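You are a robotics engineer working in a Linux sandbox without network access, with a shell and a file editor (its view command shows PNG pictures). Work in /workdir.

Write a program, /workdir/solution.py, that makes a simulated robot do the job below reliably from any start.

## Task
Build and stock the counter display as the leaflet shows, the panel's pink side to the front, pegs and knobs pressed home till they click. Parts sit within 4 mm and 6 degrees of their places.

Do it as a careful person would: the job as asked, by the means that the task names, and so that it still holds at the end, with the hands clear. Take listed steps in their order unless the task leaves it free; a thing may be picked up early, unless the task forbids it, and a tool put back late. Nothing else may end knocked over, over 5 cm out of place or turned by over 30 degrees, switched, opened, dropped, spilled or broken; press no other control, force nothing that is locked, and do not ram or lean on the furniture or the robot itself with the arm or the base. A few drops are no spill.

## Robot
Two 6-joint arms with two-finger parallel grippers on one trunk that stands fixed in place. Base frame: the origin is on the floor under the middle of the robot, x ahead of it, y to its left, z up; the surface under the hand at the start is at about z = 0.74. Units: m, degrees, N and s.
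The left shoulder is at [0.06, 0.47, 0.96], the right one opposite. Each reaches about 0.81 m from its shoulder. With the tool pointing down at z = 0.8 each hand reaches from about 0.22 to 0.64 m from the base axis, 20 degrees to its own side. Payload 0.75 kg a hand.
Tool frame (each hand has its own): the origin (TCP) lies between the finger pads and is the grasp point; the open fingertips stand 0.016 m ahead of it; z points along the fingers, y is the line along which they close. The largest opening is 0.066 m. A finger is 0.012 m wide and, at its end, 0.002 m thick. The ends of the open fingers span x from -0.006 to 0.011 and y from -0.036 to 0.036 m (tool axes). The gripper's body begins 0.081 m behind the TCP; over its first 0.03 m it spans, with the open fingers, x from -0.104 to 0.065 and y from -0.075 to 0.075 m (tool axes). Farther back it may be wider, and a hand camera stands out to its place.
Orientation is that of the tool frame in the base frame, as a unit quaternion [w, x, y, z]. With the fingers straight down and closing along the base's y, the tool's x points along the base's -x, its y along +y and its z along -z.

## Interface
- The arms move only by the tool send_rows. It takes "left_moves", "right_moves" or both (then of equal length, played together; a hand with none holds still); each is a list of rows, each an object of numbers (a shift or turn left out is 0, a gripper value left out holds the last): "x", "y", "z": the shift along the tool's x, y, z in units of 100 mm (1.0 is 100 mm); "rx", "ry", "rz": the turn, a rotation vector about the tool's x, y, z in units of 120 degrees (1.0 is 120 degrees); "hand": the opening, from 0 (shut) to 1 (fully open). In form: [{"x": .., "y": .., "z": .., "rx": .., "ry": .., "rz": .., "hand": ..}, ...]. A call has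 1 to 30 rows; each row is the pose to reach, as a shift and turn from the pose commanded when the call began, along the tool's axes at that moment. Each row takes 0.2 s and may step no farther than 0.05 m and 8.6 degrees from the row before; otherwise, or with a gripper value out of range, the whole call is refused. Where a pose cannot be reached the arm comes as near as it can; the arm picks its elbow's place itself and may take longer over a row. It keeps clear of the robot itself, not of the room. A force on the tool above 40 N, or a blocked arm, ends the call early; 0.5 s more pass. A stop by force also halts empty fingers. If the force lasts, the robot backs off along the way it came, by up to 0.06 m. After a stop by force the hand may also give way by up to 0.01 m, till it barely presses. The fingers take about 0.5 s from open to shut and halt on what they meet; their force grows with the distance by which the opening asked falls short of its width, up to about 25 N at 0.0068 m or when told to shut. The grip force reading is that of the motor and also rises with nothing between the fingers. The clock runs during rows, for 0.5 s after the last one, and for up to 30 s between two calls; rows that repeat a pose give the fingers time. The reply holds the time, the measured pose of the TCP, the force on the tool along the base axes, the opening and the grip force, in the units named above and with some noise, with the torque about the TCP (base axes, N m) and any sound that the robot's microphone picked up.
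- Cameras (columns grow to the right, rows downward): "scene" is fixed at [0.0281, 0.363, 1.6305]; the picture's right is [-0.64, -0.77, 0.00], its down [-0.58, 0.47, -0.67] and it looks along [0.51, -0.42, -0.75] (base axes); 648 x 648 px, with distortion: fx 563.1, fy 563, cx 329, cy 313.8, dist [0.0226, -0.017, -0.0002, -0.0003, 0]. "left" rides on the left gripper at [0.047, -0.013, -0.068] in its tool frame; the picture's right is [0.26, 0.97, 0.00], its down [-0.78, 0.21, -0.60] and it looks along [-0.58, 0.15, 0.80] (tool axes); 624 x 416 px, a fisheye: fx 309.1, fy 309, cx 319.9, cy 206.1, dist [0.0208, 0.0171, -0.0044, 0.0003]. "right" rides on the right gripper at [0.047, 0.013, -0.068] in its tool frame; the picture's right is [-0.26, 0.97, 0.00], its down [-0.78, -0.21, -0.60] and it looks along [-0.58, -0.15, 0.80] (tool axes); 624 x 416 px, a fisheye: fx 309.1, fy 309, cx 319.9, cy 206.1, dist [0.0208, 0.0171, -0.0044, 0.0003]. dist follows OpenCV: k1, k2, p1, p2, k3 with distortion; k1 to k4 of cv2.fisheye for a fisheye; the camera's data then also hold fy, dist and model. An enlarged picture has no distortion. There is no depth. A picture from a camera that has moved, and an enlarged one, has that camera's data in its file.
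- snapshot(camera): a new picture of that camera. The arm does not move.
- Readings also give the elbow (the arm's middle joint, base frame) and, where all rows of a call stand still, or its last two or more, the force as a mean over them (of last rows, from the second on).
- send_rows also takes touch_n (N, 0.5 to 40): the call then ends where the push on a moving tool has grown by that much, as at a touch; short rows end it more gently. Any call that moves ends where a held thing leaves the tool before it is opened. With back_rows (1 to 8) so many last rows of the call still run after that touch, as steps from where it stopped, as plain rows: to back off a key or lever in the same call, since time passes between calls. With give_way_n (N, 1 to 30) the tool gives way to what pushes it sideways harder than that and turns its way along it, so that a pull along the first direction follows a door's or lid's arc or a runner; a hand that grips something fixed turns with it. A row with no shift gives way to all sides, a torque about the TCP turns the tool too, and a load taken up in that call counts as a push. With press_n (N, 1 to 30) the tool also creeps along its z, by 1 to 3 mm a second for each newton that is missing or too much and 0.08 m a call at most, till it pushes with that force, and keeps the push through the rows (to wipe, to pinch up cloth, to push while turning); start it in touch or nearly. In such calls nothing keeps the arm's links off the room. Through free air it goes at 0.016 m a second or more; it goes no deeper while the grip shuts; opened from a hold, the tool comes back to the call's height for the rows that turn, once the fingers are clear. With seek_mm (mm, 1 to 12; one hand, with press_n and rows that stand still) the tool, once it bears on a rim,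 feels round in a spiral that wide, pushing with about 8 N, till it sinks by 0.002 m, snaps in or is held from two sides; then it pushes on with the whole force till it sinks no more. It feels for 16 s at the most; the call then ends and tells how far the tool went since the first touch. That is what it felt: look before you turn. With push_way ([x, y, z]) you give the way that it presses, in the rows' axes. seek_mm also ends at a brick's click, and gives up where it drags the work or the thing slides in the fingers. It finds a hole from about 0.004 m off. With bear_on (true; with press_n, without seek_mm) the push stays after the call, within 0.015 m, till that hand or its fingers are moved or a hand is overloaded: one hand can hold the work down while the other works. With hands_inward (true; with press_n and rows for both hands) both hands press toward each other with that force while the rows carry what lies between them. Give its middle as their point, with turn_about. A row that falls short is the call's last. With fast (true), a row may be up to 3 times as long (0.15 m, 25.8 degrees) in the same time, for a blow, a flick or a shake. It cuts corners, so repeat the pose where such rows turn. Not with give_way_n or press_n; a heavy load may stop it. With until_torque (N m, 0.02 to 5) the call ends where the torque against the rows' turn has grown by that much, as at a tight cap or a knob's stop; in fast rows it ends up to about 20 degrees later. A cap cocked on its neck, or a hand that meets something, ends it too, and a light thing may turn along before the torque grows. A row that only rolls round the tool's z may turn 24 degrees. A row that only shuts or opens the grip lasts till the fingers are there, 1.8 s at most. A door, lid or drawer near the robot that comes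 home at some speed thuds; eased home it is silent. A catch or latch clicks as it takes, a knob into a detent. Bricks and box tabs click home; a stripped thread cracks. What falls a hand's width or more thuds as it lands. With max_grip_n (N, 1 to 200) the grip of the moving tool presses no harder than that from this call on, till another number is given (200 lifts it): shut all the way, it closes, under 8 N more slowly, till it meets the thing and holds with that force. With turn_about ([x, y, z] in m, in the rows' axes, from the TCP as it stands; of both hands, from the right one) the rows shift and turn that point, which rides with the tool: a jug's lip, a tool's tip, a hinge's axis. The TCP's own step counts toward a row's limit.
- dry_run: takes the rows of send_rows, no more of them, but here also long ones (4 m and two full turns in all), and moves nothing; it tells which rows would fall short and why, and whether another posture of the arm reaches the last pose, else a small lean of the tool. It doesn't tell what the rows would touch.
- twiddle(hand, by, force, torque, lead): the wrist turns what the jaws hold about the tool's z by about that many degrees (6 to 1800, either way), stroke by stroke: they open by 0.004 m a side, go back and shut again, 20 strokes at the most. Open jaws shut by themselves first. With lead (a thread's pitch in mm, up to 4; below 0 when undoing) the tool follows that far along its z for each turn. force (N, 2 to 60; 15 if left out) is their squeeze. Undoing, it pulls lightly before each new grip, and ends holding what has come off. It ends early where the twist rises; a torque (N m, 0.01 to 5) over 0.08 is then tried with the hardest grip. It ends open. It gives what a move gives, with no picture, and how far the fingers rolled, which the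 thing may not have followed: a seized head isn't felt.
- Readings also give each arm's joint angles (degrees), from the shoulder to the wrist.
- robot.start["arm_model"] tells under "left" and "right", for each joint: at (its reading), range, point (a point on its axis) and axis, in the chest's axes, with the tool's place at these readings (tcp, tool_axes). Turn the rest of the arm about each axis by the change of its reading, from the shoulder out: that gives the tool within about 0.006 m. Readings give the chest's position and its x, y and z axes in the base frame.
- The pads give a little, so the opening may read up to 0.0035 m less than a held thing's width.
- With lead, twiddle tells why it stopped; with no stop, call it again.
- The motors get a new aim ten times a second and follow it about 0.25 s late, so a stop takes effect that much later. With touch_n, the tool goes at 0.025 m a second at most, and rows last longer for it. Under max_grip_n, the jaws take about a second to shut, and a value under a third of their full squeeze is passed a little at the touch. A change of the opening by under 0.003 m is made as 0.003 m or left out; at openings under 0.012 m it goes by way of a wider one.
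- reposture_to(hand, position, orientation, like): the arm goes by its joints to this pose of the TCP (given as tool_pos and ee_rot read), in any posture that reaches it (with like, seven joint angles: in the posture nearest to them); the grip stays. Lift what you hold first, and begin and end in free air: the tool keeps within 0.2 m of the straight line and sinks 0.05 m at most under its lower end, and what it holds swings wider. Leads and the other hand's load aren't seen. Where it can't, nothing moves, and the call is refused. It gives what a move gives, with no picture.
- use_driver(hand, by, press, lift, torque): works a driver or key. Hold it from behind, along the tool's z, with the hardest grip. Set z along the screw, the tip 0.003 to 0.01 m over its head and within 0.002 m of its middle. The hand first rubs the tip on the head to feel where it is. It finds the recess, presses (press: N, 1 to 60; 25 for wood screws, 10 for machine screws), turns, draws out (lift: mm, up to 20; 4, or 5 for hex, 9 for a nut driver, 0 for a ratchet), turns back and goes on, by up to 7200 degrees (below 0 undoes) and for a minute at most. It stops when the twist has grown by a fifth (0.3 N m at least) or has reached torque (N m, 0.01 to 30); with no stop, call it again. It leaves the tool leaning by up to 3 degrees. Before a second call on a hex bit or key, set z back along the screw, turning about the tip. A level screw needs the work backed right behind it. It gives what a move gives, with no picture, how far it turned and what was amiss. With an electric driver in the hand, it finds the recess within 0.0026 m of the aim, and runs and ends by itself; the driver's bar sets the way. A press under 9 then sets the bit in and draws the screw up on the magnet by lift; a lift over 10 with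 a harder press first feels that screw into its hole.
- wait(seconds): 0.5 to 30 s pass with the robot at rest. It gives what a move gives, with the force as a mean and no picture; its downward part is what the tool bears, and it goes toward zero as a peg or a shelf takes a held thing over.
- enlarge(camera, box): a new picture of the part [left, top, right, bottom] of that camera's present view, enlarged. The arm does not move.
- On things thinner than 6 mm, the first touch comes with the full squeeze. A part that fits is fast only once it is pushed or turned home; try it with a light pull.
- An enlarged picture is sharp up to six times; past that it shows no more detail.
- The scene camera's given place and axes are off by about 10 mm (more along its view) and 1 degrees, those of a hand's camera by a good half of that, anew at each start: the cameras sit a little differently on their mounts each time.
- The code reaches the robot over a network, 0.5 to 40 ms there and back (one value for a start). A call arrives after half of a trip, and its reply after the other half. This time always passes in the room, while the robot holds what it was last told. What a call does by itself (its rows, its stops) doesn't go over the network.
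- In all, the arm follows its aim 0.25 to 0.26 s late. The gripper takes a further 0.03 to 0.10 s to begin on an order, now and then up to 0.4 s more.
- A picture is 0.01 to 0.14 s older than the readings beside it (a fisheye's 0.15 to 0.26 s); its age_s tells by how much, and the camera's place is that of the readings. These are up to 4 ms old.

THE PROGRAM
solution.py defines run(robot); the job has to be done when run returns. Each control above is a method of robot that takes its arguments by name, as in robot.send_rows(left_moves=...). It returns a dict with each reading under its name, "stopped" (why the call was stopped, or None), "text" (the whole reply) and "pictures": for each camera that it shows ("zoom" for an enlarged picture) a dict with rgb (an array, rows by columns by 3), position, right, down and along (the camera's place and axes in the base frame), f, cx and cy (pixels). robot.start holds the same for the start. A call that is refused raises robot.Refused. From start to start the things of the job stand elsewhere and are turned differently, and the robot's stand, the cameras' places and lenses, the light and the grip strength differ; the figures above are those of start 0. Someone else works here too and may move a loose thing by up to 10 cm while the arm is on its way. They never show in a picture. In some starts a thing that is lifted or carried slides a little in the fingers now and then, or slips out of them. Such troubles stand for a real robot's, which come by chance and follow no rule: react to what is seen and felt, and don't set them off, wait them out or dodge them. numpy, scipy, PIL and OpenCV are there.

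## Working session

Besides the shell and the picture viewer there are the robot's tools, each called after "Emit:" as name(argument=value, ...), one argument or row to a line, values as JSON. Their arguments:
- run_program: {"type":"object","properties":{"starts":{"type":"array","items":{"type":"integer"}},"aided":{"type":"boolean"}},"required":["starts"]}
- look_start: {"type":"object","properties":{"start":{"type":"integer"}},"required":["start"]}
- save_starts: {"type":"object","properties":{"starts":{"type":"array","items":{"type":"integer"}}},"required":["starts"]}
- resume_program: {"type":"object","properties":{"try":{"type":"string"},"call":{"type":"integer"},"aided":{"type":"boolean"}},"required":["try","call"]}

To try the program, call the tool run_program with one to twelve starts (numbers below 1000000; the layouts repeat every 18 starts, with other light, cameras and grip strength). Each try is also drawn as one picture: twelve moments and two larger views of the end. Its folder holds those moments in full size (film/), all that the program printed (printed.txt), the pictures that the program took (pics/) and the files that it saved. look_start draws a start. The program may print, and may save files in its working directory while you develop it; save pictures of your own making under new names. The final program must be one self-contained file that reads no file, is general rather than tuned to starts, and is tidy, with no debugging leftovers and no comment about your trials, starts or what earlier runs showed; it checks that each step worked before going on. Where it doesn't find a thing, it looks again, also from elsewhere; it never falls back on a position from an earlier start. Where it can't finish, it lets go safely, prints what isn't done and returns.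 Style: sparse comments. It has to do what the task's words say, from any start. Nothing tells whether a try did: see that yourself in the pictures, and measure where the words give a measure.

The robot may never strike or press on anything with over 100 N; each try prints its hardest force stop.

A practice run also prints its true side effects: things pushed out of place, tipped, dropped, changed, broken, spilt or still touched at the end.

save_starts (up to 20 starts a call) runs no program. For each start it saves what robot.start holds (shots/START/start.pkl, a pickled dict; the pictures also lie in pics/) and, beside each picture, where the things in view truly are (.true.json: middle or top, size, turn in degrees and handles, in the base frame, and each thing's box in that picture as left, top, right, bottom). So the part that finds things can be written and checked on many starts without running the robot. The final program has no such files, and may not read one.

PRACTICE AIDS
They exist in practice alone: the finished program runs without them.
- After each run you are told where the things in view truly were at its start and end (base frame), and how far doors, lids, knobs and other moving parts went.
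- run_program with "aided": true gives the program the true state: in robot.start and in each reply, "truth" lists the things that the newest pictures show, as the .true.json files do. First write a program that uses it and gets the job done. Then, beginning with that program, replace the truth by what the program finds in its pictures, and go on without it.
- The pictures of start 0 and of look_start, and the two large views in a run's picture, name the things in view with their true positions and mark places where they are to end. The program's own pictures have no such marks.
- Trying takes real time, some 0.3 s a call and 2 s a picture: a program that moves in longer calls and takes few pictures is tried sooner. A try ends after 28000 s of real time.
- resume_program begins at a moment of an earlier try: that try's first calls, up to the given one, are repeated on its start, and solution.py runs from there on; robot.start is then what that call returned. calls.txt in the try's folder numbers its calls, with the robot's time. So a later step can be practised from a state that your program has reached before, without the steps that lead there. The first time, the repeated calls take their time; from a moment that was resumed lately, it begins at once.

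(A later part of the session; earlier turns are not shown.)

View /workdir/runs/063_start7/film.png

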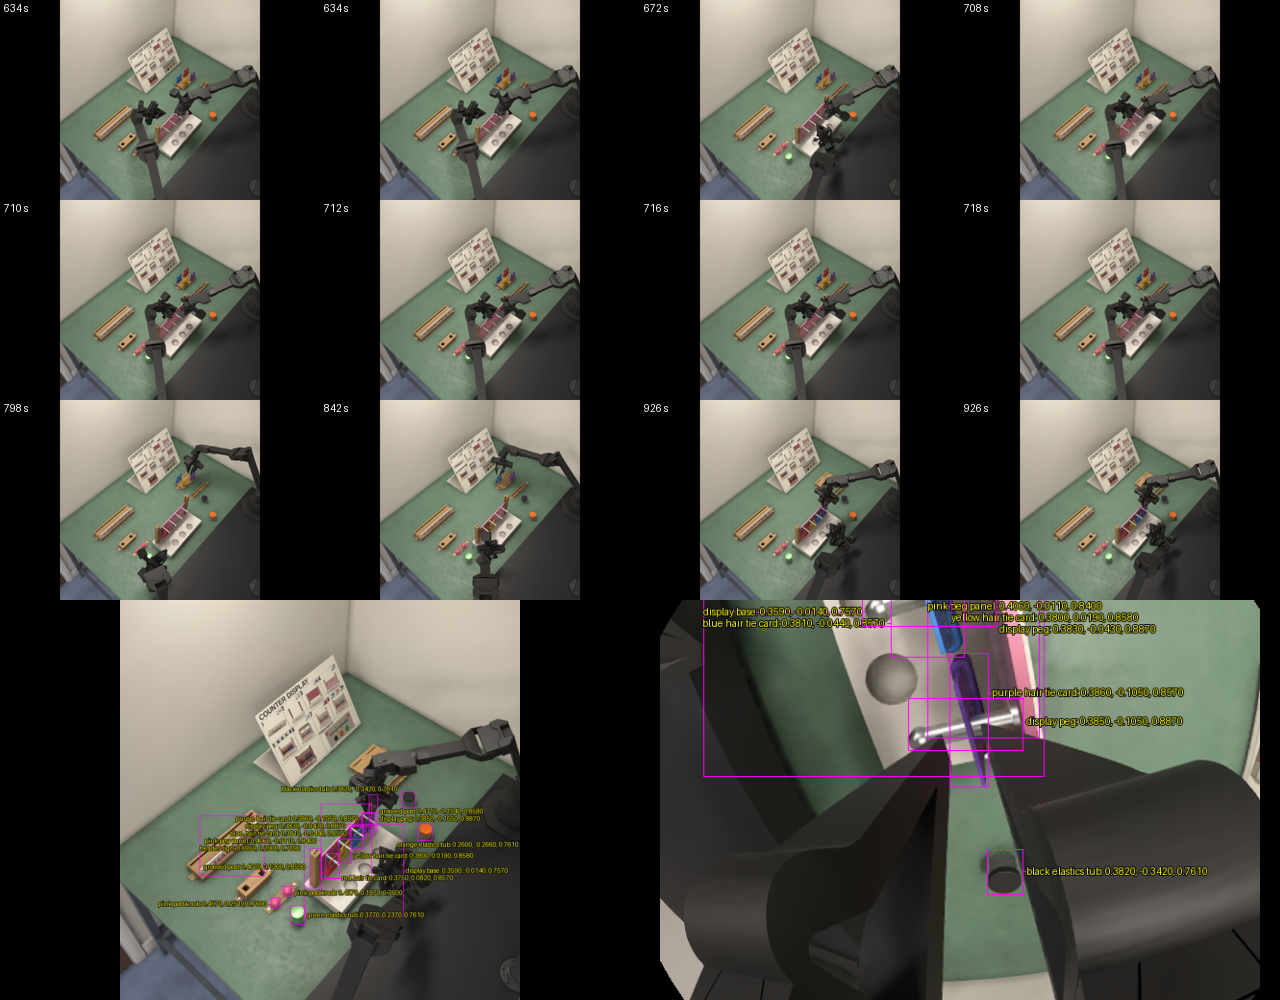

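```bash
cd /workdir; ls; wc -l src/* dev/*; cat solution.py; cat src/01_math.py src/02_parts.py
```

```text
__pycache__
data
dev
l
lg
mont.py
pics
py
runs
shots
solution.py
src
start0
tab.py
v
    276 src/01_math.py
    116 src/02_parts.py
    228 src/03_vision.py
     94 src/04_belief.py
    157 src/05_arm.py
    248 src/06_motion.py
    205 src/07_looking.py
    208 src/08_finding.py
    169 src/09_handling.py
    228 src/10_base.py
    253 src/11_mating.py
    244 src/12_build.py
      0 dev/__pycache__
     11 dev/an0.py
     31 dev/an1.py
     11 dev/an2.py
     30 dev/an3.py
     13 dev/an4.py
     38 dev/c1.py
      9 dev/d1.py
     18 dev/d2.py
     17 dev/d3.py
     21 dev/d4.py
     16 dev/d5.py
     21 dev/d6.py
     17 dev/d7.py
     17 dev/d8.py
     25 dev/d9.py
     28 dev/dry.py
      9 dev/e1.py
     11 dev/ed.py
     38 dev/f1.py
     45 dev/f2.py
     30 dev/f3.py
     15 dev/h1.py
     14 dev/h2.py
     94 dev/harness.py
    123 dev/k0.py
     12 dev/kn.py
     79 dev/lib.py
     22 dev/log.py
     60 dev/m0.py
     31 dev/m1.py
     18 dev/m2.py
     10 dev/m3.py
     15 dev/m4.py
     14 dev/mv.py
     17 dev/off.py
     30 dev/p1.py
     20 dev/p2.py
     26 dev/p3.py
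     17 dev/p4.py
     25 dev/p5.py
     52 dev/p6.py
     13 dev/r1.py
      5 dev/r2.py
      3 dev/r3.py
     17 dev/r4.py
      4 dev/r5.py
     39 dev/s1.py
      7 dev/t1.py
     31 dev/t2.py
      9 dev/t3.py
      6 dev/t4.py
     12 dev/t5.py
     11 dev/t6.py
     23 dev/t7.py
     27 dev/t8.py
     15 dev/t9.py
   3798 total
import sys; sys.path.insert(0,'/workdir/dev')
from harness import *
def run(robot):
    w=begin(robot,Builder,'061_start7/peg2');peeking(w)
    print(w.peek('peg'),w.peek('post'))
    lib.TRIES=1;steps(w,[('peg3',w.plant_peg,w.pegs[3],HOLES[3])]+[('card%d'%k,w.hang_card,w.cards[k],w.pegs[k],HOLES[k]) for k in range(4)])
    print(w.peek('card'))
"""Builds and stocks the counter display with two arms, guided by its own pictures."""
import contextlib
import copy
import functools
import itertools

import cv2
import numpy as np
from scipy.spatial import ConvexHull
from scipy.spatial.distance import cdist
from scipy.spatial.transform import Rotation

MM = 1e-3
DEG = np.pi / 180
X, Y, Z = np.eye(3)
TABLE = 0.74
RNG = np.random.default_rng(0)


class Trouble(Exception):
    """A step that did not work."""


# ---------------------------------------------------------------- geometry

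def unit(v):
    v = np.asarray(v, float)
    return v / np.maximum(np.linalg.norm(v, axis=-1, keepdims=True), 1e-12)


def norm(v):
    return np.linalg.norm(v, axis=-1)


def rot(vector):
    return Rotation.from_rotvec(vector).as_matrix()


def rotvec(matrix):
    return Rotation.from_matrix(matrix).as_rotvec()


def pose(position=(0, 0, 0), rotation=np.eye(3)):
    m = np.zeros(np.broadcast_shapes(np.shape(position)[:-1], np.shape(rotation)[:-2]) + (4, 4))
    m[..., :3, :3], m[..., :3, 3], m[..., 3, 3] = rotation, position, 1
    return m


def turn(vector):
    return pose(rotation=rot(vector))


def spin(axis, angles):
    """Rotation matrices about one of the coordinate axes."""
    i, j = (axis + 1) % 3, (axis + 2) % 3
    m = np.zeros(np.shape(angles) + (3, 3))
    m[..., axis, axis] = 1
    m[..., i, i] = m[..., j, j] = np.cos(angles)
    m[..., j, i], m[..., i, j] = np.sin(angles), -np.sin(angles)
    return m


def inv(m):
    back = np.swapaxes(m[..., :3, :3], -1, -2)
    return pose(-(back @ m[..., :3, 3:])[..., 0], back)


def apply(m, points):
    if np.ndim(points) == 1:
        return m[..., :3, :3] @ np.asarray(points) + m[..., :3, 3]
    return np.asarray(points) @ np.swapaxes(m[..., :3, :3], -1, -2) + m[..., None, :3, 3]


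def nudge(twist):
    return pose(twist[:3], rot(twist[3:]))


def offset(a, b):
    """The shift and turn, in a's axes, that lead from pose a to pose b."""
    d = inv(a) @ b
    return np.r_[d[:3, 3], rotvec(d[:3, :3])]


def shifted(m, shift):
    return pose(shift) @ m


def adjoint(m):
    """Carries a twist from the frame m to the frame in which m is given."""
    r = m[:3, :3]
    return np.block([[r, np.cross(m[:3, 3], r.T).T], [np.zeros((3, 3)), r]])


def frame(position, z, y):
    z = unit(z)
    y = unit(y - z * (y * z).sum(-1, keepdims=True))
    return pose(position, np.stack(np.broadcast_arrays(np.cross(y, z), y, z), -1))


def between(a, b, shares):
    """Poses on the straight way from a to b."""
    shares = np.asarray(shares, float)[:, None]
    return pose(a[:3, 3] + shares * (b - a)[:3, 3], a[:3, :3] @ rot(shares * offset(a, b)[3:]))


def alignment(a, b):
    """The smallest rotation that takes direction a to direction b."""
    return rot(unit(np.cross(a, b) + 1e-9 * np.cross(a, (0.3, 0.5, 0.8))) * angle_between(a, b))


def grid(*axes):
    return np.stack(np.meshgrid(*axes, indexing="ij"), -1).reshape(-1, len(axes))


def variances(shift, twist):
    """A covariance from spreads in mm and degrees."""
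    return np.diag(np.r_[np.ones(3) * shift * MM, np.ones(3) * twist * DEG] ** 2)


def heading(angle):
    return np.stack([np.cos(angle), np.sin(angle), np.zeros(np.shape(angle))], -1)


def bearing(v):
    return np.arctan2(v[..., 1], v[..., 0])


def wrap(angle):
    return (angle + np.pi) % (2 * np.pi) - np.pi


def angle_between(a, b):
    return np.arccos(np.clip((unit(a) * unit(b)).sum(-1), -1, 1))


def aim(position, azimuth, tilt, roll=0.0):
    """A tool pose that points down, leaned by tilt towards azimuth and rolled about itself."""
    return pose(position, spin(2, azimuth) @ spin(1, np.pi - tilt) @ spin(2, roll))


# ---------------------------------------------------------------- shapes

class Solid:
    """A convex piece, kept as half spaces."""

    def __init__(self, corners):
        self.corners = np.asarray(corners, float)
        planes = ConvexHull(self.corners).equations
        self.planes = planes[np.unique(planes.round(6), axis=0, return_index=True)[1]]
        self.centre = (self.corners.min(0) + self.corners.max(0)) / 2
        self.radius = norm(self.corners - self.centre).max()

    def distance(self, points):
        return (points @ self.planes[:, :3].T + self.planes[:, 3]).max(-1)

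    def blocks(self, points, eye):
        """Whether the piece lies between each point and the eye."""
        way = eye - points
        along = np.clip(((self.centre - points) * way).sum(1) / (way * way).sum(1), 0, 1)
        near = norm(points + along[:, None] * way - self.centre) < self.radius
        height = points[near] @ self.planes[:, :3].T + self.planes[:, 3]
        slope = way[near] @ self.planes[:, :3].T
        t = -height / np.where(abs(slope) < 1e-12, 1e-12, slope)
        enter = np.where(slope <= -1e-12, t, 0).max(1, initial=0)
        leave = np.where(slope > -1e-12, t, 1).min(1, initial=1)
        near[near] = enter < leave
        return near


class Shape:
    """A part's solids, and the edges and round outlines by which a picture shows it. Sizes in mm."""

    def __init__(self, colour, spacing=1.0, roughness=0.12):
        self.colour, self.spacing, self.roughness = colour, spacing * MM, roughness * MM
        self.shiny = colour == "steel"  # its rim mirrors the room, so only abrupt changes count as its edges
        self.solids, self.rods, self.creases = [], [], []
        self.marks = np.zeros((0, 4, 3))  # point, tangent and the normals of the two faces
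        self.groups = np.zeros(0, int)

    def _add(self, marks):
        self.marks = np.concatenate([self.marks, marks])
        self.groups = np.r_[self.groups, np.full(len(marks), self.groups.max(initial=-1) + 1)]
        return self

    def edge(self, a, b, first, second):
        a, b = np.array(a) * MM, np.array(b) * MM
        n = max(2, int(norm(b - a) / self.spacing))
        return self._add(np.array([[a + (b - a) * (i + 0.5) / n, unit(b - a), unit(first), unit(second)]
                                   for i in range(n)]))

    def block(self, corners, edges=True):
        solid = Solid(np.array(corners) * MM)
        self.solids.append(solid)
        on = abs(solid.corners @ solid.planes[:, :3].T + solid.planes[:, 3]) < 1e-7
        for i, j in itertools.combinations(range(len(solid.planes)), 2):
            ends = solid.corners[on[:, i] & on[:, j]] / MM
            if edges and len(ends) == 2:
                self.edge(*ends, solid.planes[i, :3], solid.planes[j, :3])
        return self

    def box(self, xs, ys, zs, edges=True):
        return self.block(list(itertools.product(xs, ys, zs)), edges)

    def arcs(self, radius, z, first, second):
        """Marks on a circle round the z axis; the faces' normals are given by their radial and axial parts."""
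        spokes = ring_of(Z, max(16, int(2 * np.pi * radius * MM / self.spacing)))
        marks = [(radius * spokes + z * Z) * MM, np.cross(Z, spokes)] + [unit(a * spokes + b * Z) for a, b in (first, second)]
        return np.array_split(np.stack(marks, 1), 4)

    def hole(self, centre, face, radius, chamfer=0.0):
        """The rim of a round hole in a face."""
        turned = alignment(Z, face)
        for marks in self.arcs(radius, 0, (-chamfer, 1), (-1, 0)):
            self._add(marks @ turned.T + np.outer((1, 0, 0, 0), centre) * MM)
        return self

    def lathe(self, *profile, sharp=(), joints=()):
        """A convex piece turned round the z axis, from (radius, z) points that rise. The sharp ones of them
        show as edges, the joints with other pieces never, and the others where they are on the outline."""
        profile = np.array(profile, float)
        self.solids.append(Solid([(r * s + z * Z) * MM for r, z in profile for s in ring_of(Z, 12)]))
        self.rods += [np.r_[a, b] * MM for a, b in zip(profile, profile[1:])]
        normals = [(0, -1), *np.diff(profile, axis=0)[:, ::-1] * [1, -1], (0, 1)]
        for k, (radius, z) in enumerate(profile):
            for marks in self.arcs(radius, z, normals[k], normals[k + 1]) if radius and k not in joints else ():
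                self._add(marks) if k in sharp else self.creases.append(marks)
        return self

    def distance(self, points):
        return np.min([s.distance(points) for s in self.solids], axis=0)

    def radius(self):
        return max(solid.radius for solid in self.solids)

    def beads(self):
        """Small spheres (x, y, z, radius) that stand in for the shape while it is carried."""
        beads = []
        for solid in self.solids:
            on = abs(solid.corners @ solid.planes[:, :3].T + solid.planes[:, 3]) < 1e-7
            for i, j in itertools.combinations(range(len(on)), 2):
                a, b = solid.corners[[i, j]]
                if (on[i] & on[j]).sum() > 1:
                    beads += [np.r_[c, 0] for c in np.linspace(a, b, int(norm(b - a) / 0.012) + 2)]
        beads = np.array(beads)
        return beads[np.unique((beads / 0.004).round(), axis=0, return_index=True)[1]]

    def joined(self):
        """Drops the edges that lie in a joint between two pieces; holes are added after this."""
        point, _, first, second = self.marks.transpose(1, 0, 2)
        keep = (self.distance(point + 2e-4 * (first - 0.3 * second)) > 0) & \
               (self.distance(point + 2e-4 * (second - 0.3 * first)) > 0)
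        self.marks, self.groups = self.marks[keep], self.groups[keep]
        return self

    def outline(self, eye):
        """Edge marks and their groups as seen from eye, round outlines included."""
        extra = [marks[((marks[:, 2:] * (eye - marks[:, :1])).sum(-1) > 0).sum(1) == 1] for marks in self.creases]
        for r0, z0, r1, z1 in self.rods:
            taper = (r0 - r1) / (z1 - z0)
            cosine = (r0 - (eye[2] - z0) * taper) / max(norm(eye[:2]), 1e-9)
            for side in (-1, 1) if abs(cosine) < 0.95 else ():
                spoke = heading(bearing(eye) + side * np.arccos(cosine))
                a, b = r0 * spoke + z0 * Z, r1 * spoke + z1 * Z
                n = max(2, int(norm(b - a) / self.spacing))
                normal, lean = unit(spoke + taper * Z), 1e-3 * unit(eye - a)
                extra.append(np.array([[a + (b - a) * (i + 0.5) / n, unit(b - a), normal + lean, normal - lean]
                                       for i in range(n)]))
        groups = [np.full(len(marks), 1000 + k) for k, marks in enumerate(extra)]
        return np.concatenate([self.marks] + extra), np.concatenate([self.groups] + groups)


def ring_of(axis, n):
    a = unit(np.cross(axis, X if abs(axis[0]) < 0.8 else Y))
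    angles = (np.arange(n) * 2 * np.pi / n)[:, None]
    return a * np.cos(angles) + np.cross(axis, a) * np.sin(angles)


# ---------------------------------------------------------------- the parts (mm)

BASE_HEIGHT, SOCKET_U, SOCKET_V = 34.0, 142.0, 48.0
WELLS, WELL_V, WELL_DEPTH = (-75.0, 0.0, 75.0), -40.0, 12.0
POST_HEIGHT, TENON_X, TENON_LENGTH = 185.0, 4.0, 26.0
PANEL_HEIGHT, HEADER_HEIGHT = 132.0, 50.0
HOLES, HOLE_DROP = (-96.0, -32.0, 32.0, 96.0), 18.0
CARD_HOLE, CARD_OUT = 13.0, 25.0
STUB, TUB_HEIGHT = 7.5, 42.0
KNOB_FLAT = 12.5


def ball(radius, z, angle):
    return [(round(radius * np.sin(a), 3), z - radius * np.cos(a)) for a in np.arange(0, angle + 1, 18) * DEG]


def base_shape():
    """x runs along the base, y to its rear; the origin is the middle of its top."""
    shape = Shape("white", 2.0).box((-165, 165), (-75, 75), (-BASE_HEIGHT, 0))
    for u in (-SOCKET_U, SOCKET_U):
        for a, b in ((X, Y), (Y, -X), (-X, -Y), (-Y, X)):
            middle = np.array([u, SOCKET_V, 0]) + 8.2 * a
            shape.edge(middle - 8.0 * b, middle + 8.0 * b, Z, -a)
    for u in WELLS:
        shape.hole((u, WELL_V, 0), Z, 22.2)
    return shape


def post_shape():
    """x is the way the groove opens; the origin is the foot of the dowel."""
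    foot = -POST_HEIGHT
    shape = Shape("wood", 1.5).box((-8, 8), (-11, 11), (foot, 0))
    for s in (-1, 1):
        shape.block([(x, s * y, z) for x in (8, 15.9) for y, z in ((11, 0), (4.6, 0), (3, -3.7), (3, foot), (11, foot))])
    shape.block([(TENON_X + a * half, b * half, foot - drop) for a, b in grid((-1, 1), (-1, 1))
                 for half, drop in ((8, 0), (8, TENON_LENGTH - 3), (6.5, TENON_LENGTH))])
    return shape.joined().lathe((2.8, 0), (2.8, 8), (1.55, 10), sharp=(2,), joints=(0,))


def panel_shape():
    """x runs along the panel, y to its rear; the origin is the middle of its top edge."""
    shape = Shape("pink", 1.5).box((-136.5, 136.5), (-2.5, 2.5), (-PANEL_HEIGHT, 0))
    for u in HOLES:
        shape.hole((u, -2.5, -HOLE_DROP), -Y, 4.2).hole((u, 2.5, -HOLE_DROP), Y, 4.2)
    return shape


def header_shape():
    return Shape("white", 2.0).box((-136.5, 136.5), (-2.5, 2.5), (-HEADER_HEIGHT, 0))


def peg_shape():
    """z runs towards the stub; the origin is the face of the collar that meets the panel."""
    shape = Shape("steel", 0.7, 0.17).lathe((9.5, -3), (9.5, 0), sharp=(0, 1))
    shape.lathe((5, -43), (5, -3), joints=(0, 1)).lathe((3.7, 0), (3.7, 5.7), (2.7, STUB), joints=(0,))
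    return shape.lathe((2.6, -52.3), (6, -47.5), (6, -45.4), (5, -43), sharp=(0,), joints=(3,))


def card_shape(colour):
    """y runs to the card's back; the origin is the middle of its hole."""
    shape = Shape(colour, 1.0).box((-24, 24), (-1, 1), (CARD_HOLE - 82, CARD_HOLE))
    shape.box((-29, 29), (-5.3, 5.3), (CARD_HOLE - 72, CARD_HOLE - 42), edges=False).joined()
    return shape.hole((0, -1, 0), -Y, 7.5).hole((0, 1, 0), Y, 7.5)


def knob_shape():
    """Nearly a ball; the origin is its middle, and the hole opens towards -z."""
    return Shape("pink", 1.5, 0.8).lathe(*ball(13.2, 0, 180))


def tub_shape(colour):
    """The origin is the middle of the lid's top."""
    shape = Shape(colour, 1.0).lathe((21, -9), (21, 0), sharp=(0, 1))
    shape.solids.append(Solid([(z * Z + 20 * s) * MM for z in (-42, -9) for s in ring_of(Z, 12)]))
    return shape


def rack_shape(half_length, half_width, height):
    """A block that is screwed down by a tab at each end."""
    shape = Shape("wood").box((-half_length, half_length), (-half_width, half_width), (0, height), False)
    return shape.box((-half_length - 24, half_length + 24), (-11, 11), (0, 6), False)


def fingers_shape(width):
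    """The fingers' outline as the hand's own camera sees it, in the tool frame."""
    shape = Shape("finger", 0.8)
    corners = np.array([(13.5, 12.0, -8), (8.7, 1.5, 16), (8.7, 0, 16), (-1.1, -0.15, 15.65), (-11.8, 2.8, -14)])
    front, back, inner, outer = (1, 0, 0.35), (-1, 0, 0.33), (0, -1, -0.08), (0, 1, 0.3)
    for side in (-1, 1):
        flip = np.array([1, side, 1])
        line = (corners + Y * width / MM / 2) * flip
        for i, (first, second) in enumerate(((front, outer), (front, Z), (inner, Z), (inner, back))):
            shape.edge(line[i], line[i + 1], flip * first, flip * second)
    return shape


def finger_beads():
    """Spheres that fill one finger, whose tip's inner face lies at y = 0."""
    beads = []
    for z in (15, 12, 8.5, 4, -1.5, -8, -16, -26, -38, -50, -64):
        left, right = np.interp(z, (-64, -52, -14, 16), (-22, -29, -11.8, -1.1)), np.interp(z, (-64, -52, -35, 16), (22, 33, 21, 8.7))
        inner, outer = 0.094 * (16 - z), np.interp(z, (-64, -40, -8, 16), (28, 24, 12, 1.5))
        radius = (outer - inner) / 2
        count = int((right - left) / max(1.6 * radius, 3.5)) + 1
        beads += [(x, inner + radius, z, radius) for x in np.linspace(left + radius, right - radius, count)]
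    return np.array(beads) * MM


def palm_beads(side):
    """Spheres that fill the gripper's body, both cameras and the wrist."""
    beads = [(x, y, -84, 15) for x in (-8, 5) for y in np.linspace(-64, 64, 9)]
    beads += [(x, 0, -110, 27) for x in (-18, 0)] + [(-52, 0, -122, 17), (26, 0, -94, 14)]
    beads += [(x, y, z, 15) for x, z in ((-72, -123), (-78, -108), (-93, -115), (-94, -105)) for y in (-10, 10)]
    beads += [(55, -15 * side, -77, 13), (38, -10 * side, -84, 9), (0, 0, -150, 40), (0, 0, -195, 36)]
    return np.array(beads) * MMwc: dev/__pycache__: Is a directory
```

```bash
cd /workdir; cat src/03_vision.py src/04_belief.py
```

```text
# ---------------------------------------------------------------- pictures

TABLE_COLOUR = np.array([0.795, 1.0, 0.835])
COLOURS = {  # hue and its half width, then the ranges of saturation and brightness
    "pink": (338, 15, 0.22, 0.85, 0.15, 9), "red": (357, 9, 0.55, 9, 0.15, 9),
    "orange": (21, 11, 0.62, 9, 0.35, 9), "wood": (34, 17, 0.27, 0.70, 0.10, 9),
    "yellow": (50, 11, 0.62, 9, 0.20, 9), "green": (108, 20, 0.42, 9, 0.25, 9),
    "blue": (208, 17, 0.45, 9, 0.15, 9), "purple": (268, 22, 0.38, 9, 0.12, 9),
    "table": (135, 40, 0.10, 0.40, 0.12, 9), "white": (0, 999, -9, 0.13, 0.42, 9),
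    "steel": (0, 999, -9, 0.13, 0.22, 9), "black": (0, 999, -9, 0.16, -9, 9), "finger": (0, 999, -9, 9, -9, 0.26)}


def likeness(hsv, colour):
    hue, width, s0, s1, v0, v1 = COLOURS[colour]
    h, s, v = hsv[..., 0], hsv[..., 1], hsv[..., 2]
    margins = ((width - abs((h - hue + 180) % 360 - 180)) / 8, (s - s0) / 0.08, (s1 - s) / 0.08,
               (v - v0) / 0.1, (v1 - v) / 0.1)
    return np.clip(0.5 + np.min(margins, axis=0), 0, 1)


def camera_pose(picture):
    u, _, v = np.linalg.svd(np.column_stack([picture["right"], picture["down"], picture["along"]]))
    return pose(picture["position"], u @ v)


class View:
    """One picture with its lens; points and rays are in the camera's own axes."""

    def __init__(self, picture, gain=1.0):
        self.rgb = np.minimum(picture["rgb"] * (gain / 255), np.min(gain)).astype(np.float32)
        self.height, self.width = self.rgb.shape[:2]
        self.focal = np.array([picture["f"], picture.get("fy", picture["f"])])
        self.middle = np.array([picture["cx"], picture["cy"]])
        self.fisheye = picture.get("model") == "fisheye"
        self.dist = np.asarray(picture.get("dist", np.zeros(4)), float)
        self.hsv = cv2.cvtColor(cv2.GaussianBlur(self.rgb, (0, 0), 0.8), cv2.COLOR_RGB2HSV)
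        self.colour = self.likeness = None

    def reduced(self, factor):
        """The same view with pixels that are larger by the factor."""
        if factor < 1.2:
            return self
        small = copy.copy(self)
        small.rgb = cv2.resize(self.rgb, None, fx=1 / factor, fy=1 / factor, interpolation=cv2.INTER_AREA)
        small.height, small.width = small.rgb.shape[:2]
        small.focal, small.middle = self.focal / factor, (self.middle + 0.5) / factor - 0.5
        small.hsv, small.colour = cv2.cvtColor(small.rgb, cv2.COLOR_RGB2HSV), None
        return small

    def _bend(self, radius):
        k = self.dist
        if self.fisheye:
            t2 = radius ** 2
            return radius * (1 + t2 * (k[0] + t2 * (k[1] + t2 * (k[2] + t2 * k[3]))))
        r2 = np.minimum(radius ** 2, 2.5)
        return radius * (1 + r2 * (k[0] + r2 * k[1]))

    def project(self, points):
        side = np.maximum(norm(points[..., :2]), 1e-12)
        depth = points[..., 2]
        radius = np.minimum(np.arctan2(side, depth), 1.6) if self.fisheye else side / np.maximum(depth, 1e-4)
        return points[..., :2] * (self._bend(radius) / side)[..., None] * self.focal + self.middle

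    def rays(self, pixels):
        flat = (np.asarray(pixels, float) - self.middle) / self.focal
        bent = np.maximum(norm(flat), 1e-12)
        radius = bent
        for _ in range(5):
            radius = radius * bent / self._bend(radius)
        angle = radius if self.fisheye else np.arctan(radius)
        return np.concatenate([flat * (np.sin(angle) / bent)[..., None], np.cos(angle)[..., None]], -1)

    def shows(self, pixels, border=3):
        inside = ((pixels >= border) & (pixels <= [self.width - 1 - border, self.height - 1 - border])).all(-1)
        return inside & (norm(pixels - self.middle) < 1.08 * self.focal[0]) if self.fisheye else inside

    def like(self, colour):
        if colour != self.colour:
            self.colour, self.likeness = colour, likeness(self.hsv, colour).astype(np.float32)
        return self.likeness

    def layers(self, colour, shiny, levels, window):
        """Likeness, its slope and the colour slope's tensor in a window, at blurs that double with the level."""
        image = np.dstack([self.like(colour)[window], np.sqrt(self.rgb[window])])
        for _ in range(levels + 1):
            blurred = cv2.GaussianBlur(image, (0, 0), 1.0)
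            if shiny:
                blurred[..., 1:] = 2 * (blurred - cv2.GaussianBlur(image, (0, 0), 2.0))[..., 1:]
            gx, gy = (cv2.Sobel(blurred, cv2.CV_32F, *order) * 0.375 for order in ((1, 0), (0, 1)))
            tensor = [np.einsum("ijk,ijk->ij", a[..., 1:], b[..., 1:]) for a, b in ((gx, gx), (gx, gy), (gy, gy))]
            yield np.dstack([cv2.dilate(blurred[..., 0], np.ones((3, 3))), gx[..., 0], gy[..., 0]] + tensor)
            image = cv2.pyrDown(image)

    def sample(self, image, pixels):
        pixels = pixels.astype(np.float32)
        return cv2.remap(image, pixels[..., 0], pixels[..., 1], cv2.INTER_LINEAR, borderMode=cv2.BORDER_REPLICATE)


class Sight:
    """The edges of a shape that a view should show, if the shape lies at `place` before the camera."""

    def __init__(self, view, shape, place, hidden, most=420):
        self.view, self.shape = view, shape
        eye = inv(place)[:3, 3]
        marks, groups = shape.outline(eye)
        to_eye = unit(eye - marks[:, 0])
        facing = (marks[:, 2:] * to_eye[:, None]).sum(-1) > 0
        pixels = view.project(apply(place, marks[:, 0]))
        keep = np.flatnonzero(facing.any(1) & view.shows(pixels) & (norm(np.cross(marks[:, 1], to_eye)) > 0.15))
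        step = 3.0
        while True:
            cells = np.column_stack([groups[keep], pixels[keep] // step])
            keep = keep[np.unique(cells, axis=0, return_index=True)[1]]
            if len(keep) <= 1.5 * most:
                break
            step *= 1.5
        lifted = marks[keep, 0] + 4e-4 * unit(marks[keep, 2] + marks[keep, 3])
        covered = hidden(apply(place, lifted))
        for solid in shape.solids:
            covered |= solid.blocks(lifted, eye)
        keep = keep[~covered]
        self.marks, self.groups, self.border = marks[keep], groups[keep], ~facing[keep].all(1)
        self.index = keep
        self.move(place)

    def move(self, place):
        """Pixels, outward normals and how the pixels follow a twist of the shape."""
        point, tangent, first, second = self.marks.transpose(1, 0, 2)
        self.pixels = self.view.project(apply(place, point))
        slope = np.stack([self.view.project(apply(place, point + 1e-5 * e)) - self.pixels for e in np.eye(3)], -1) / 1e-5
        self.along = unit((slope @ tangent[..., None])[..., 0])
        self.normals = self.along[:, ::-1] * [1, -1]
        outward = (slope @ (first + second)[..., None])[..., 0]
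        self.normals *= np.where((outward * self.normals).sum(1) < 0, -1, 1)[:, None]
        self.follow = np.concatenate([slope, np.cross(point[:, None], slope)], -1)
        self.across = (self.normals[:, None] @ self.follow)[:, 0]

    def search(self, spread, by_colour):
        """The twist, of those that `spread` allows, that best lays the edges on the picture."""
        values, vectors = np.linalg.eigh(spread)
        root = vectors * np.sqrt(np.maximum(values, 1e-14))
        some = RNG.permutation(len(self.pixels))[:170]
        follow, across = self.follow[some] @ root, self.across[some] @ root
        nx, ny = self.normals[some].T
        weights = np.array([0 * nx, -nx * self.border[some], -ny * self.border[some]], np.float32).T
        squares = np.array([nx * nx, 2 * nx * ny, ny * ny], np.float32).T
        scatter = 1.3 * np.sqrt((across ** 2).sum(1).mean())
        if scatter < 1.5:
            return np.zeros(6)
        guesses = np.vstack([np.zeros(6), 1.3 * RNG.normal(size=(1400, 6))])
        level = int(np.clip(np.log2(max(scatter, 1) / 2.2), 0, 5))
        low = np.maximum(self.pixels.min(0) - 4 * scatter - 8, 0).astype(int)
        high = (self.pixels.max(0) + 4 * scatter + 8).astype(int)
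        shiny = self.shape.shiny
        pyramid = list(self.view.layers(self.shape.colour, shiny, level, np.s_[low[1]:high[1], low[0]:high[0]]))
        for level in [level] + [k for k in range(level, -1, -1) for _ in range(2)]:
            layers = pyramid[level]
            moved = (guesses @ follow.reshape(-1, 6).T).reshape(len(guesses), -1, 2)
            at = np.rint((self.pixels[some] - low + moved) / 2 ** level).astype(int)
            got = layers[np.clip(at[..., 1], 0, layers.shape[0] - 1), np.clip(at[..., 0], 0, layers.shape[1] - 1)]
            sharp = np.maximum((got[..., 3:] * squares).sum(-1), 0)
            sharp *= sharp / (got[..., 3] + got[..., 5] + 1e-6)
            score = by_colour * (level > 1 or not shiny) * np.clip((got[..., :3] * weights).sum(-1), -0.3, 0.8) \
                + np.maximum(0.3 + 0.7 * got[..., 0], shiny) * np.sqrt(sharp) / (np.sqrt(sharp) + 0.07)
            best = guesses[np.argsort(0.003 * (guesses ** 2).sum(1) - score.mean(1))[:24]]
            blur = np.linalg.inv(np.eye(6) * 3 + across.T @ across / len(some) * 6 / (1.1 * 2 ** level) ** 2)
            noise = RNG.multivariate_normal(np.zeros(6), blur + 0.15 * np.cov(best.T), 600, method="eigh")
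            guesses = np.vstack([best, best[RNG.integers(0, 24, 600)] + noise])
        return root @ best[0]

    def measure(self, reach):
        """For each mark, how far the nearest clear edge lies along its normal, and how clear it is."""
        steps = np.arange(-reach - 1.5, reach + 1.6, 0.5)
        line = self.pixels[:, None] + steps[:, None] * self.normals[:, None]
        colour = np.mean([self.view.sample(self.view.rgb, line + k * self.along[:, None]) for k in (-1.5, 0, 1.5)], 0)
        change = colour[:, 4:] - colour[:, :-4]
        abrupt = 2 * (unit(change) * (change - cv2.GaussianBlur(change, (0, 1), 4.0))).sum(-1).clip(0)
        contrast = (abrupt if self.shape.shiny else norm(change)) / (0.25 + colour.mean((1, 2)))[:, None]
        peak = (contrast[:, 1:-1] >= contrast[:, :-2]) & (contrast[:, 1:-1] > contrast[:, 2:])
        steps = steps[3:-3]
        pick = np.argmax(peak * np.sqrt(contrast[:, 1:-1]) * np.exp(-0.5 * (steps / reach) ** 2), axis=1)
        rows = np.arange(len(pick))
        a, b, c = (contrast[rows, pick + k] for k in range(3))
        found = steps[pick] + 0.25 * np.clip((c - a) / (2 * b - a - c + 1e-9), -1, 1)
        sides = self.pixels[:, None] + (found[:, None] + [-4, -2, 2])[..., None] * self.normals[:, None]
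        own = self.view.sample(self.view.like(self.shape.colour), sides)
        own = np.maximum(own[:, :2].max(1), own[:, 2] * ~self.border).clip(0.7 * self.shape.shiny)
        return found, peak[rows, pick] * np.clip((b - 0.035) / 0.09, 0, 1) * (0.25 + 0.75 * own)


def match(view, shape, place, spread, hidden):
    """Fits a shape to a view. Gives the evidence on its twist (matrix, vector), the share of its
    edges that the picture bears out, and their number."""
    sight, best = Sight(view, shape, place, hidden), None
    for by_colour in (0.7, 0.0) * (1 + shape.shiny) if len(sight.pixels) >= 12 else ():
        found = polish(view, shape, place, spread, hidden, sight.search(spread, by_colour))
        if found and (not best or found[2] > best[2] + 0.05 * (not shape.shiny)):
            best = found
        if not best or not 0.3 < best[2] < 0.75 + 0.1 * shape.shiny:
            break
    return best


def polish(view, shape, place, spread, hidden, twist):
    sight = Sight(view, shape, place @ nudge(twist), hidden)
    if len(sight.pixels) < 12:
        return None
    _, group, counts = np.unique(sight.groups, return_inverse=True, return_counts=True)
    variance = (0.35 ** 2 + (0.1 * MM * norm(sight.across[:, :3])) ** 2) * (1 + counts[group] / 4)
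    halo = 0.0  # bright things look a little larger
    for reach, scale in ((4, 2.0), (3, 1.2), (2, 0.8), (2, 0.6)):
        found, clear = sight.measure(reach)
        rows = np.column_stack([sight.across, sight.border])
        wanted = found + sight.across @ twist
        for _ in range(3):
            miss = wanted - rows @ np.r_[twist, halo]
            weight = clear / (1 + (miss / scale) ** 2) ** 1.5 / variance
            h, g = rows.T @ (rows * weight[:, None]), rows.T @ (weight * wanted)
            h[6, 6] += 1 / 0.3 ** 2
            info, pull = h[:6, :6] - np.outer(h[6, :6], h[6, :6]) / h[6, 6], g[:6] - h[6, :6] * g[6] / h[6, 6]
            twist = spread @ np.linalg.solve(np.eye(6) + info @ spread, pull)
            halo = (g[6] - h[6, :6] @ twist) / h[6, 6]
        sight.move(place @ nudge(twist))
    good = np.minimum(2 * clear, 1) * (abs(miss) < 1.2)
    sight.good = good
    return info, pull, good.mean(), good.sum(), twist, sight


# ---------------------------------------------------------------- what is believed

class Belief:
    """One Gaussian over small corrections to every uncertain pose and joint."""

    def __init__(self, size=216):
        self.cov = np.zeros((size, size))
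        self.members = []

    def enrol(self, member, count):
        first = self.members[-1].slot.stop if self.members else 0
        self.members.append(member)
        return slice(first, first + count)

    def reset(self, slot, cov):
        self.cov[slot], self.cov[:, slot] = 0, 0
        self.cov[slot, slot] = cov

    def rewrite(self, slot, rows):
        self.cov[slot] = rows @ self.cov
        self.cov[:, slot] = self.cov @ rows.T

    def learn(self, rows, info, pull, floor):
        shared = self.cov @ rows.T
        gain = shared @ np.linalg.inv(np.eye(len(rows)) + info @ (rows @ shared + floor))
        self.cov -= gain @ info @ shared.T
        self.cov = (self.cov + self.cov.T) / 2
        step = gain @ pull
        for member in self.members:
            member.correct(step[member.slot])

    def save(self):
        return self.cov.copy(), [(member, dict(vars(member))) for member in self.members]

    def restore(self, saved):
        self.cov = saved[0].copy()
        for member, state in saved[1]:
            vars(member).update(state)


class Body:
    """An uncertain pose, given in the room or in another body."""

    def __init__(self, belief, name, shape=None):
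        self.belief, self.name, self.shape = belief, name, shape
        self.slot = belief.enrol(self, 6)
        self.parent, self.local, self.known = None, np.eye(4), False
        self.beads = shape.beads() if shape else None

    @property
    def pose(self):
        return self.parent.pose @ self.local if self.parent else self.local

    @property
    def position(self):
        return self.pose[:3, 3]

    def rides_on(self, other):
        return self.parent is other or isinstance(self.parent, Body) and self.parent.rides_on(other)

    def correct(self, step):
        if step.any():
            self.local = self.local @ nudge(step)

    def slope(self):
        """How this body's twist in the room follows the belief's corrections."""
        rows = self.parent.slope() if self.parent else np.zeros((6, len(self.belief.cov)))
        rows[:, self.slot] += adjoint(self.pose)
        return rows

    def slope_from(self, other):
        return adjoint(inv(self.pose)) @ (self.slope() - (other.slope() if other else 0))

    def put(self, place, cov, parent=None, about=None):
        """Starts afresh at a pose in the room; cov is given in the frame `about`."""
        self.parent, self.known = parent, True
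        self.local = inv(parent.pose) @ place if parent else place
        self.belief.reset(self.slot, 0)
        self.loosen(cov, about)

    def loosen(self, cov, about=None):
        carry = np.eye(6) if about is None else adjoint(inv(self.pose) @ about)
        self.belief.cov[self.slot, self.slot] += carry @ cov @ carry.T

    def attach(self, parent):
        place = self.pose
        self.belief.rewrite(self.slot, self.slope_from(parent))
        self.parent, self.local = parent, inv(parent.pose) @ place if parent else place

    def doubt(self, other, point=(0, 0, 0)):
        """The covariance of a point of this body against another body, in the room's axes."""
        rows = self.pose[:3, :3] @ (adjoint(inv(pose(point))) @ self.slope_from(other))[:3]
        return rows @ self.belief.cov @ rows.T
```

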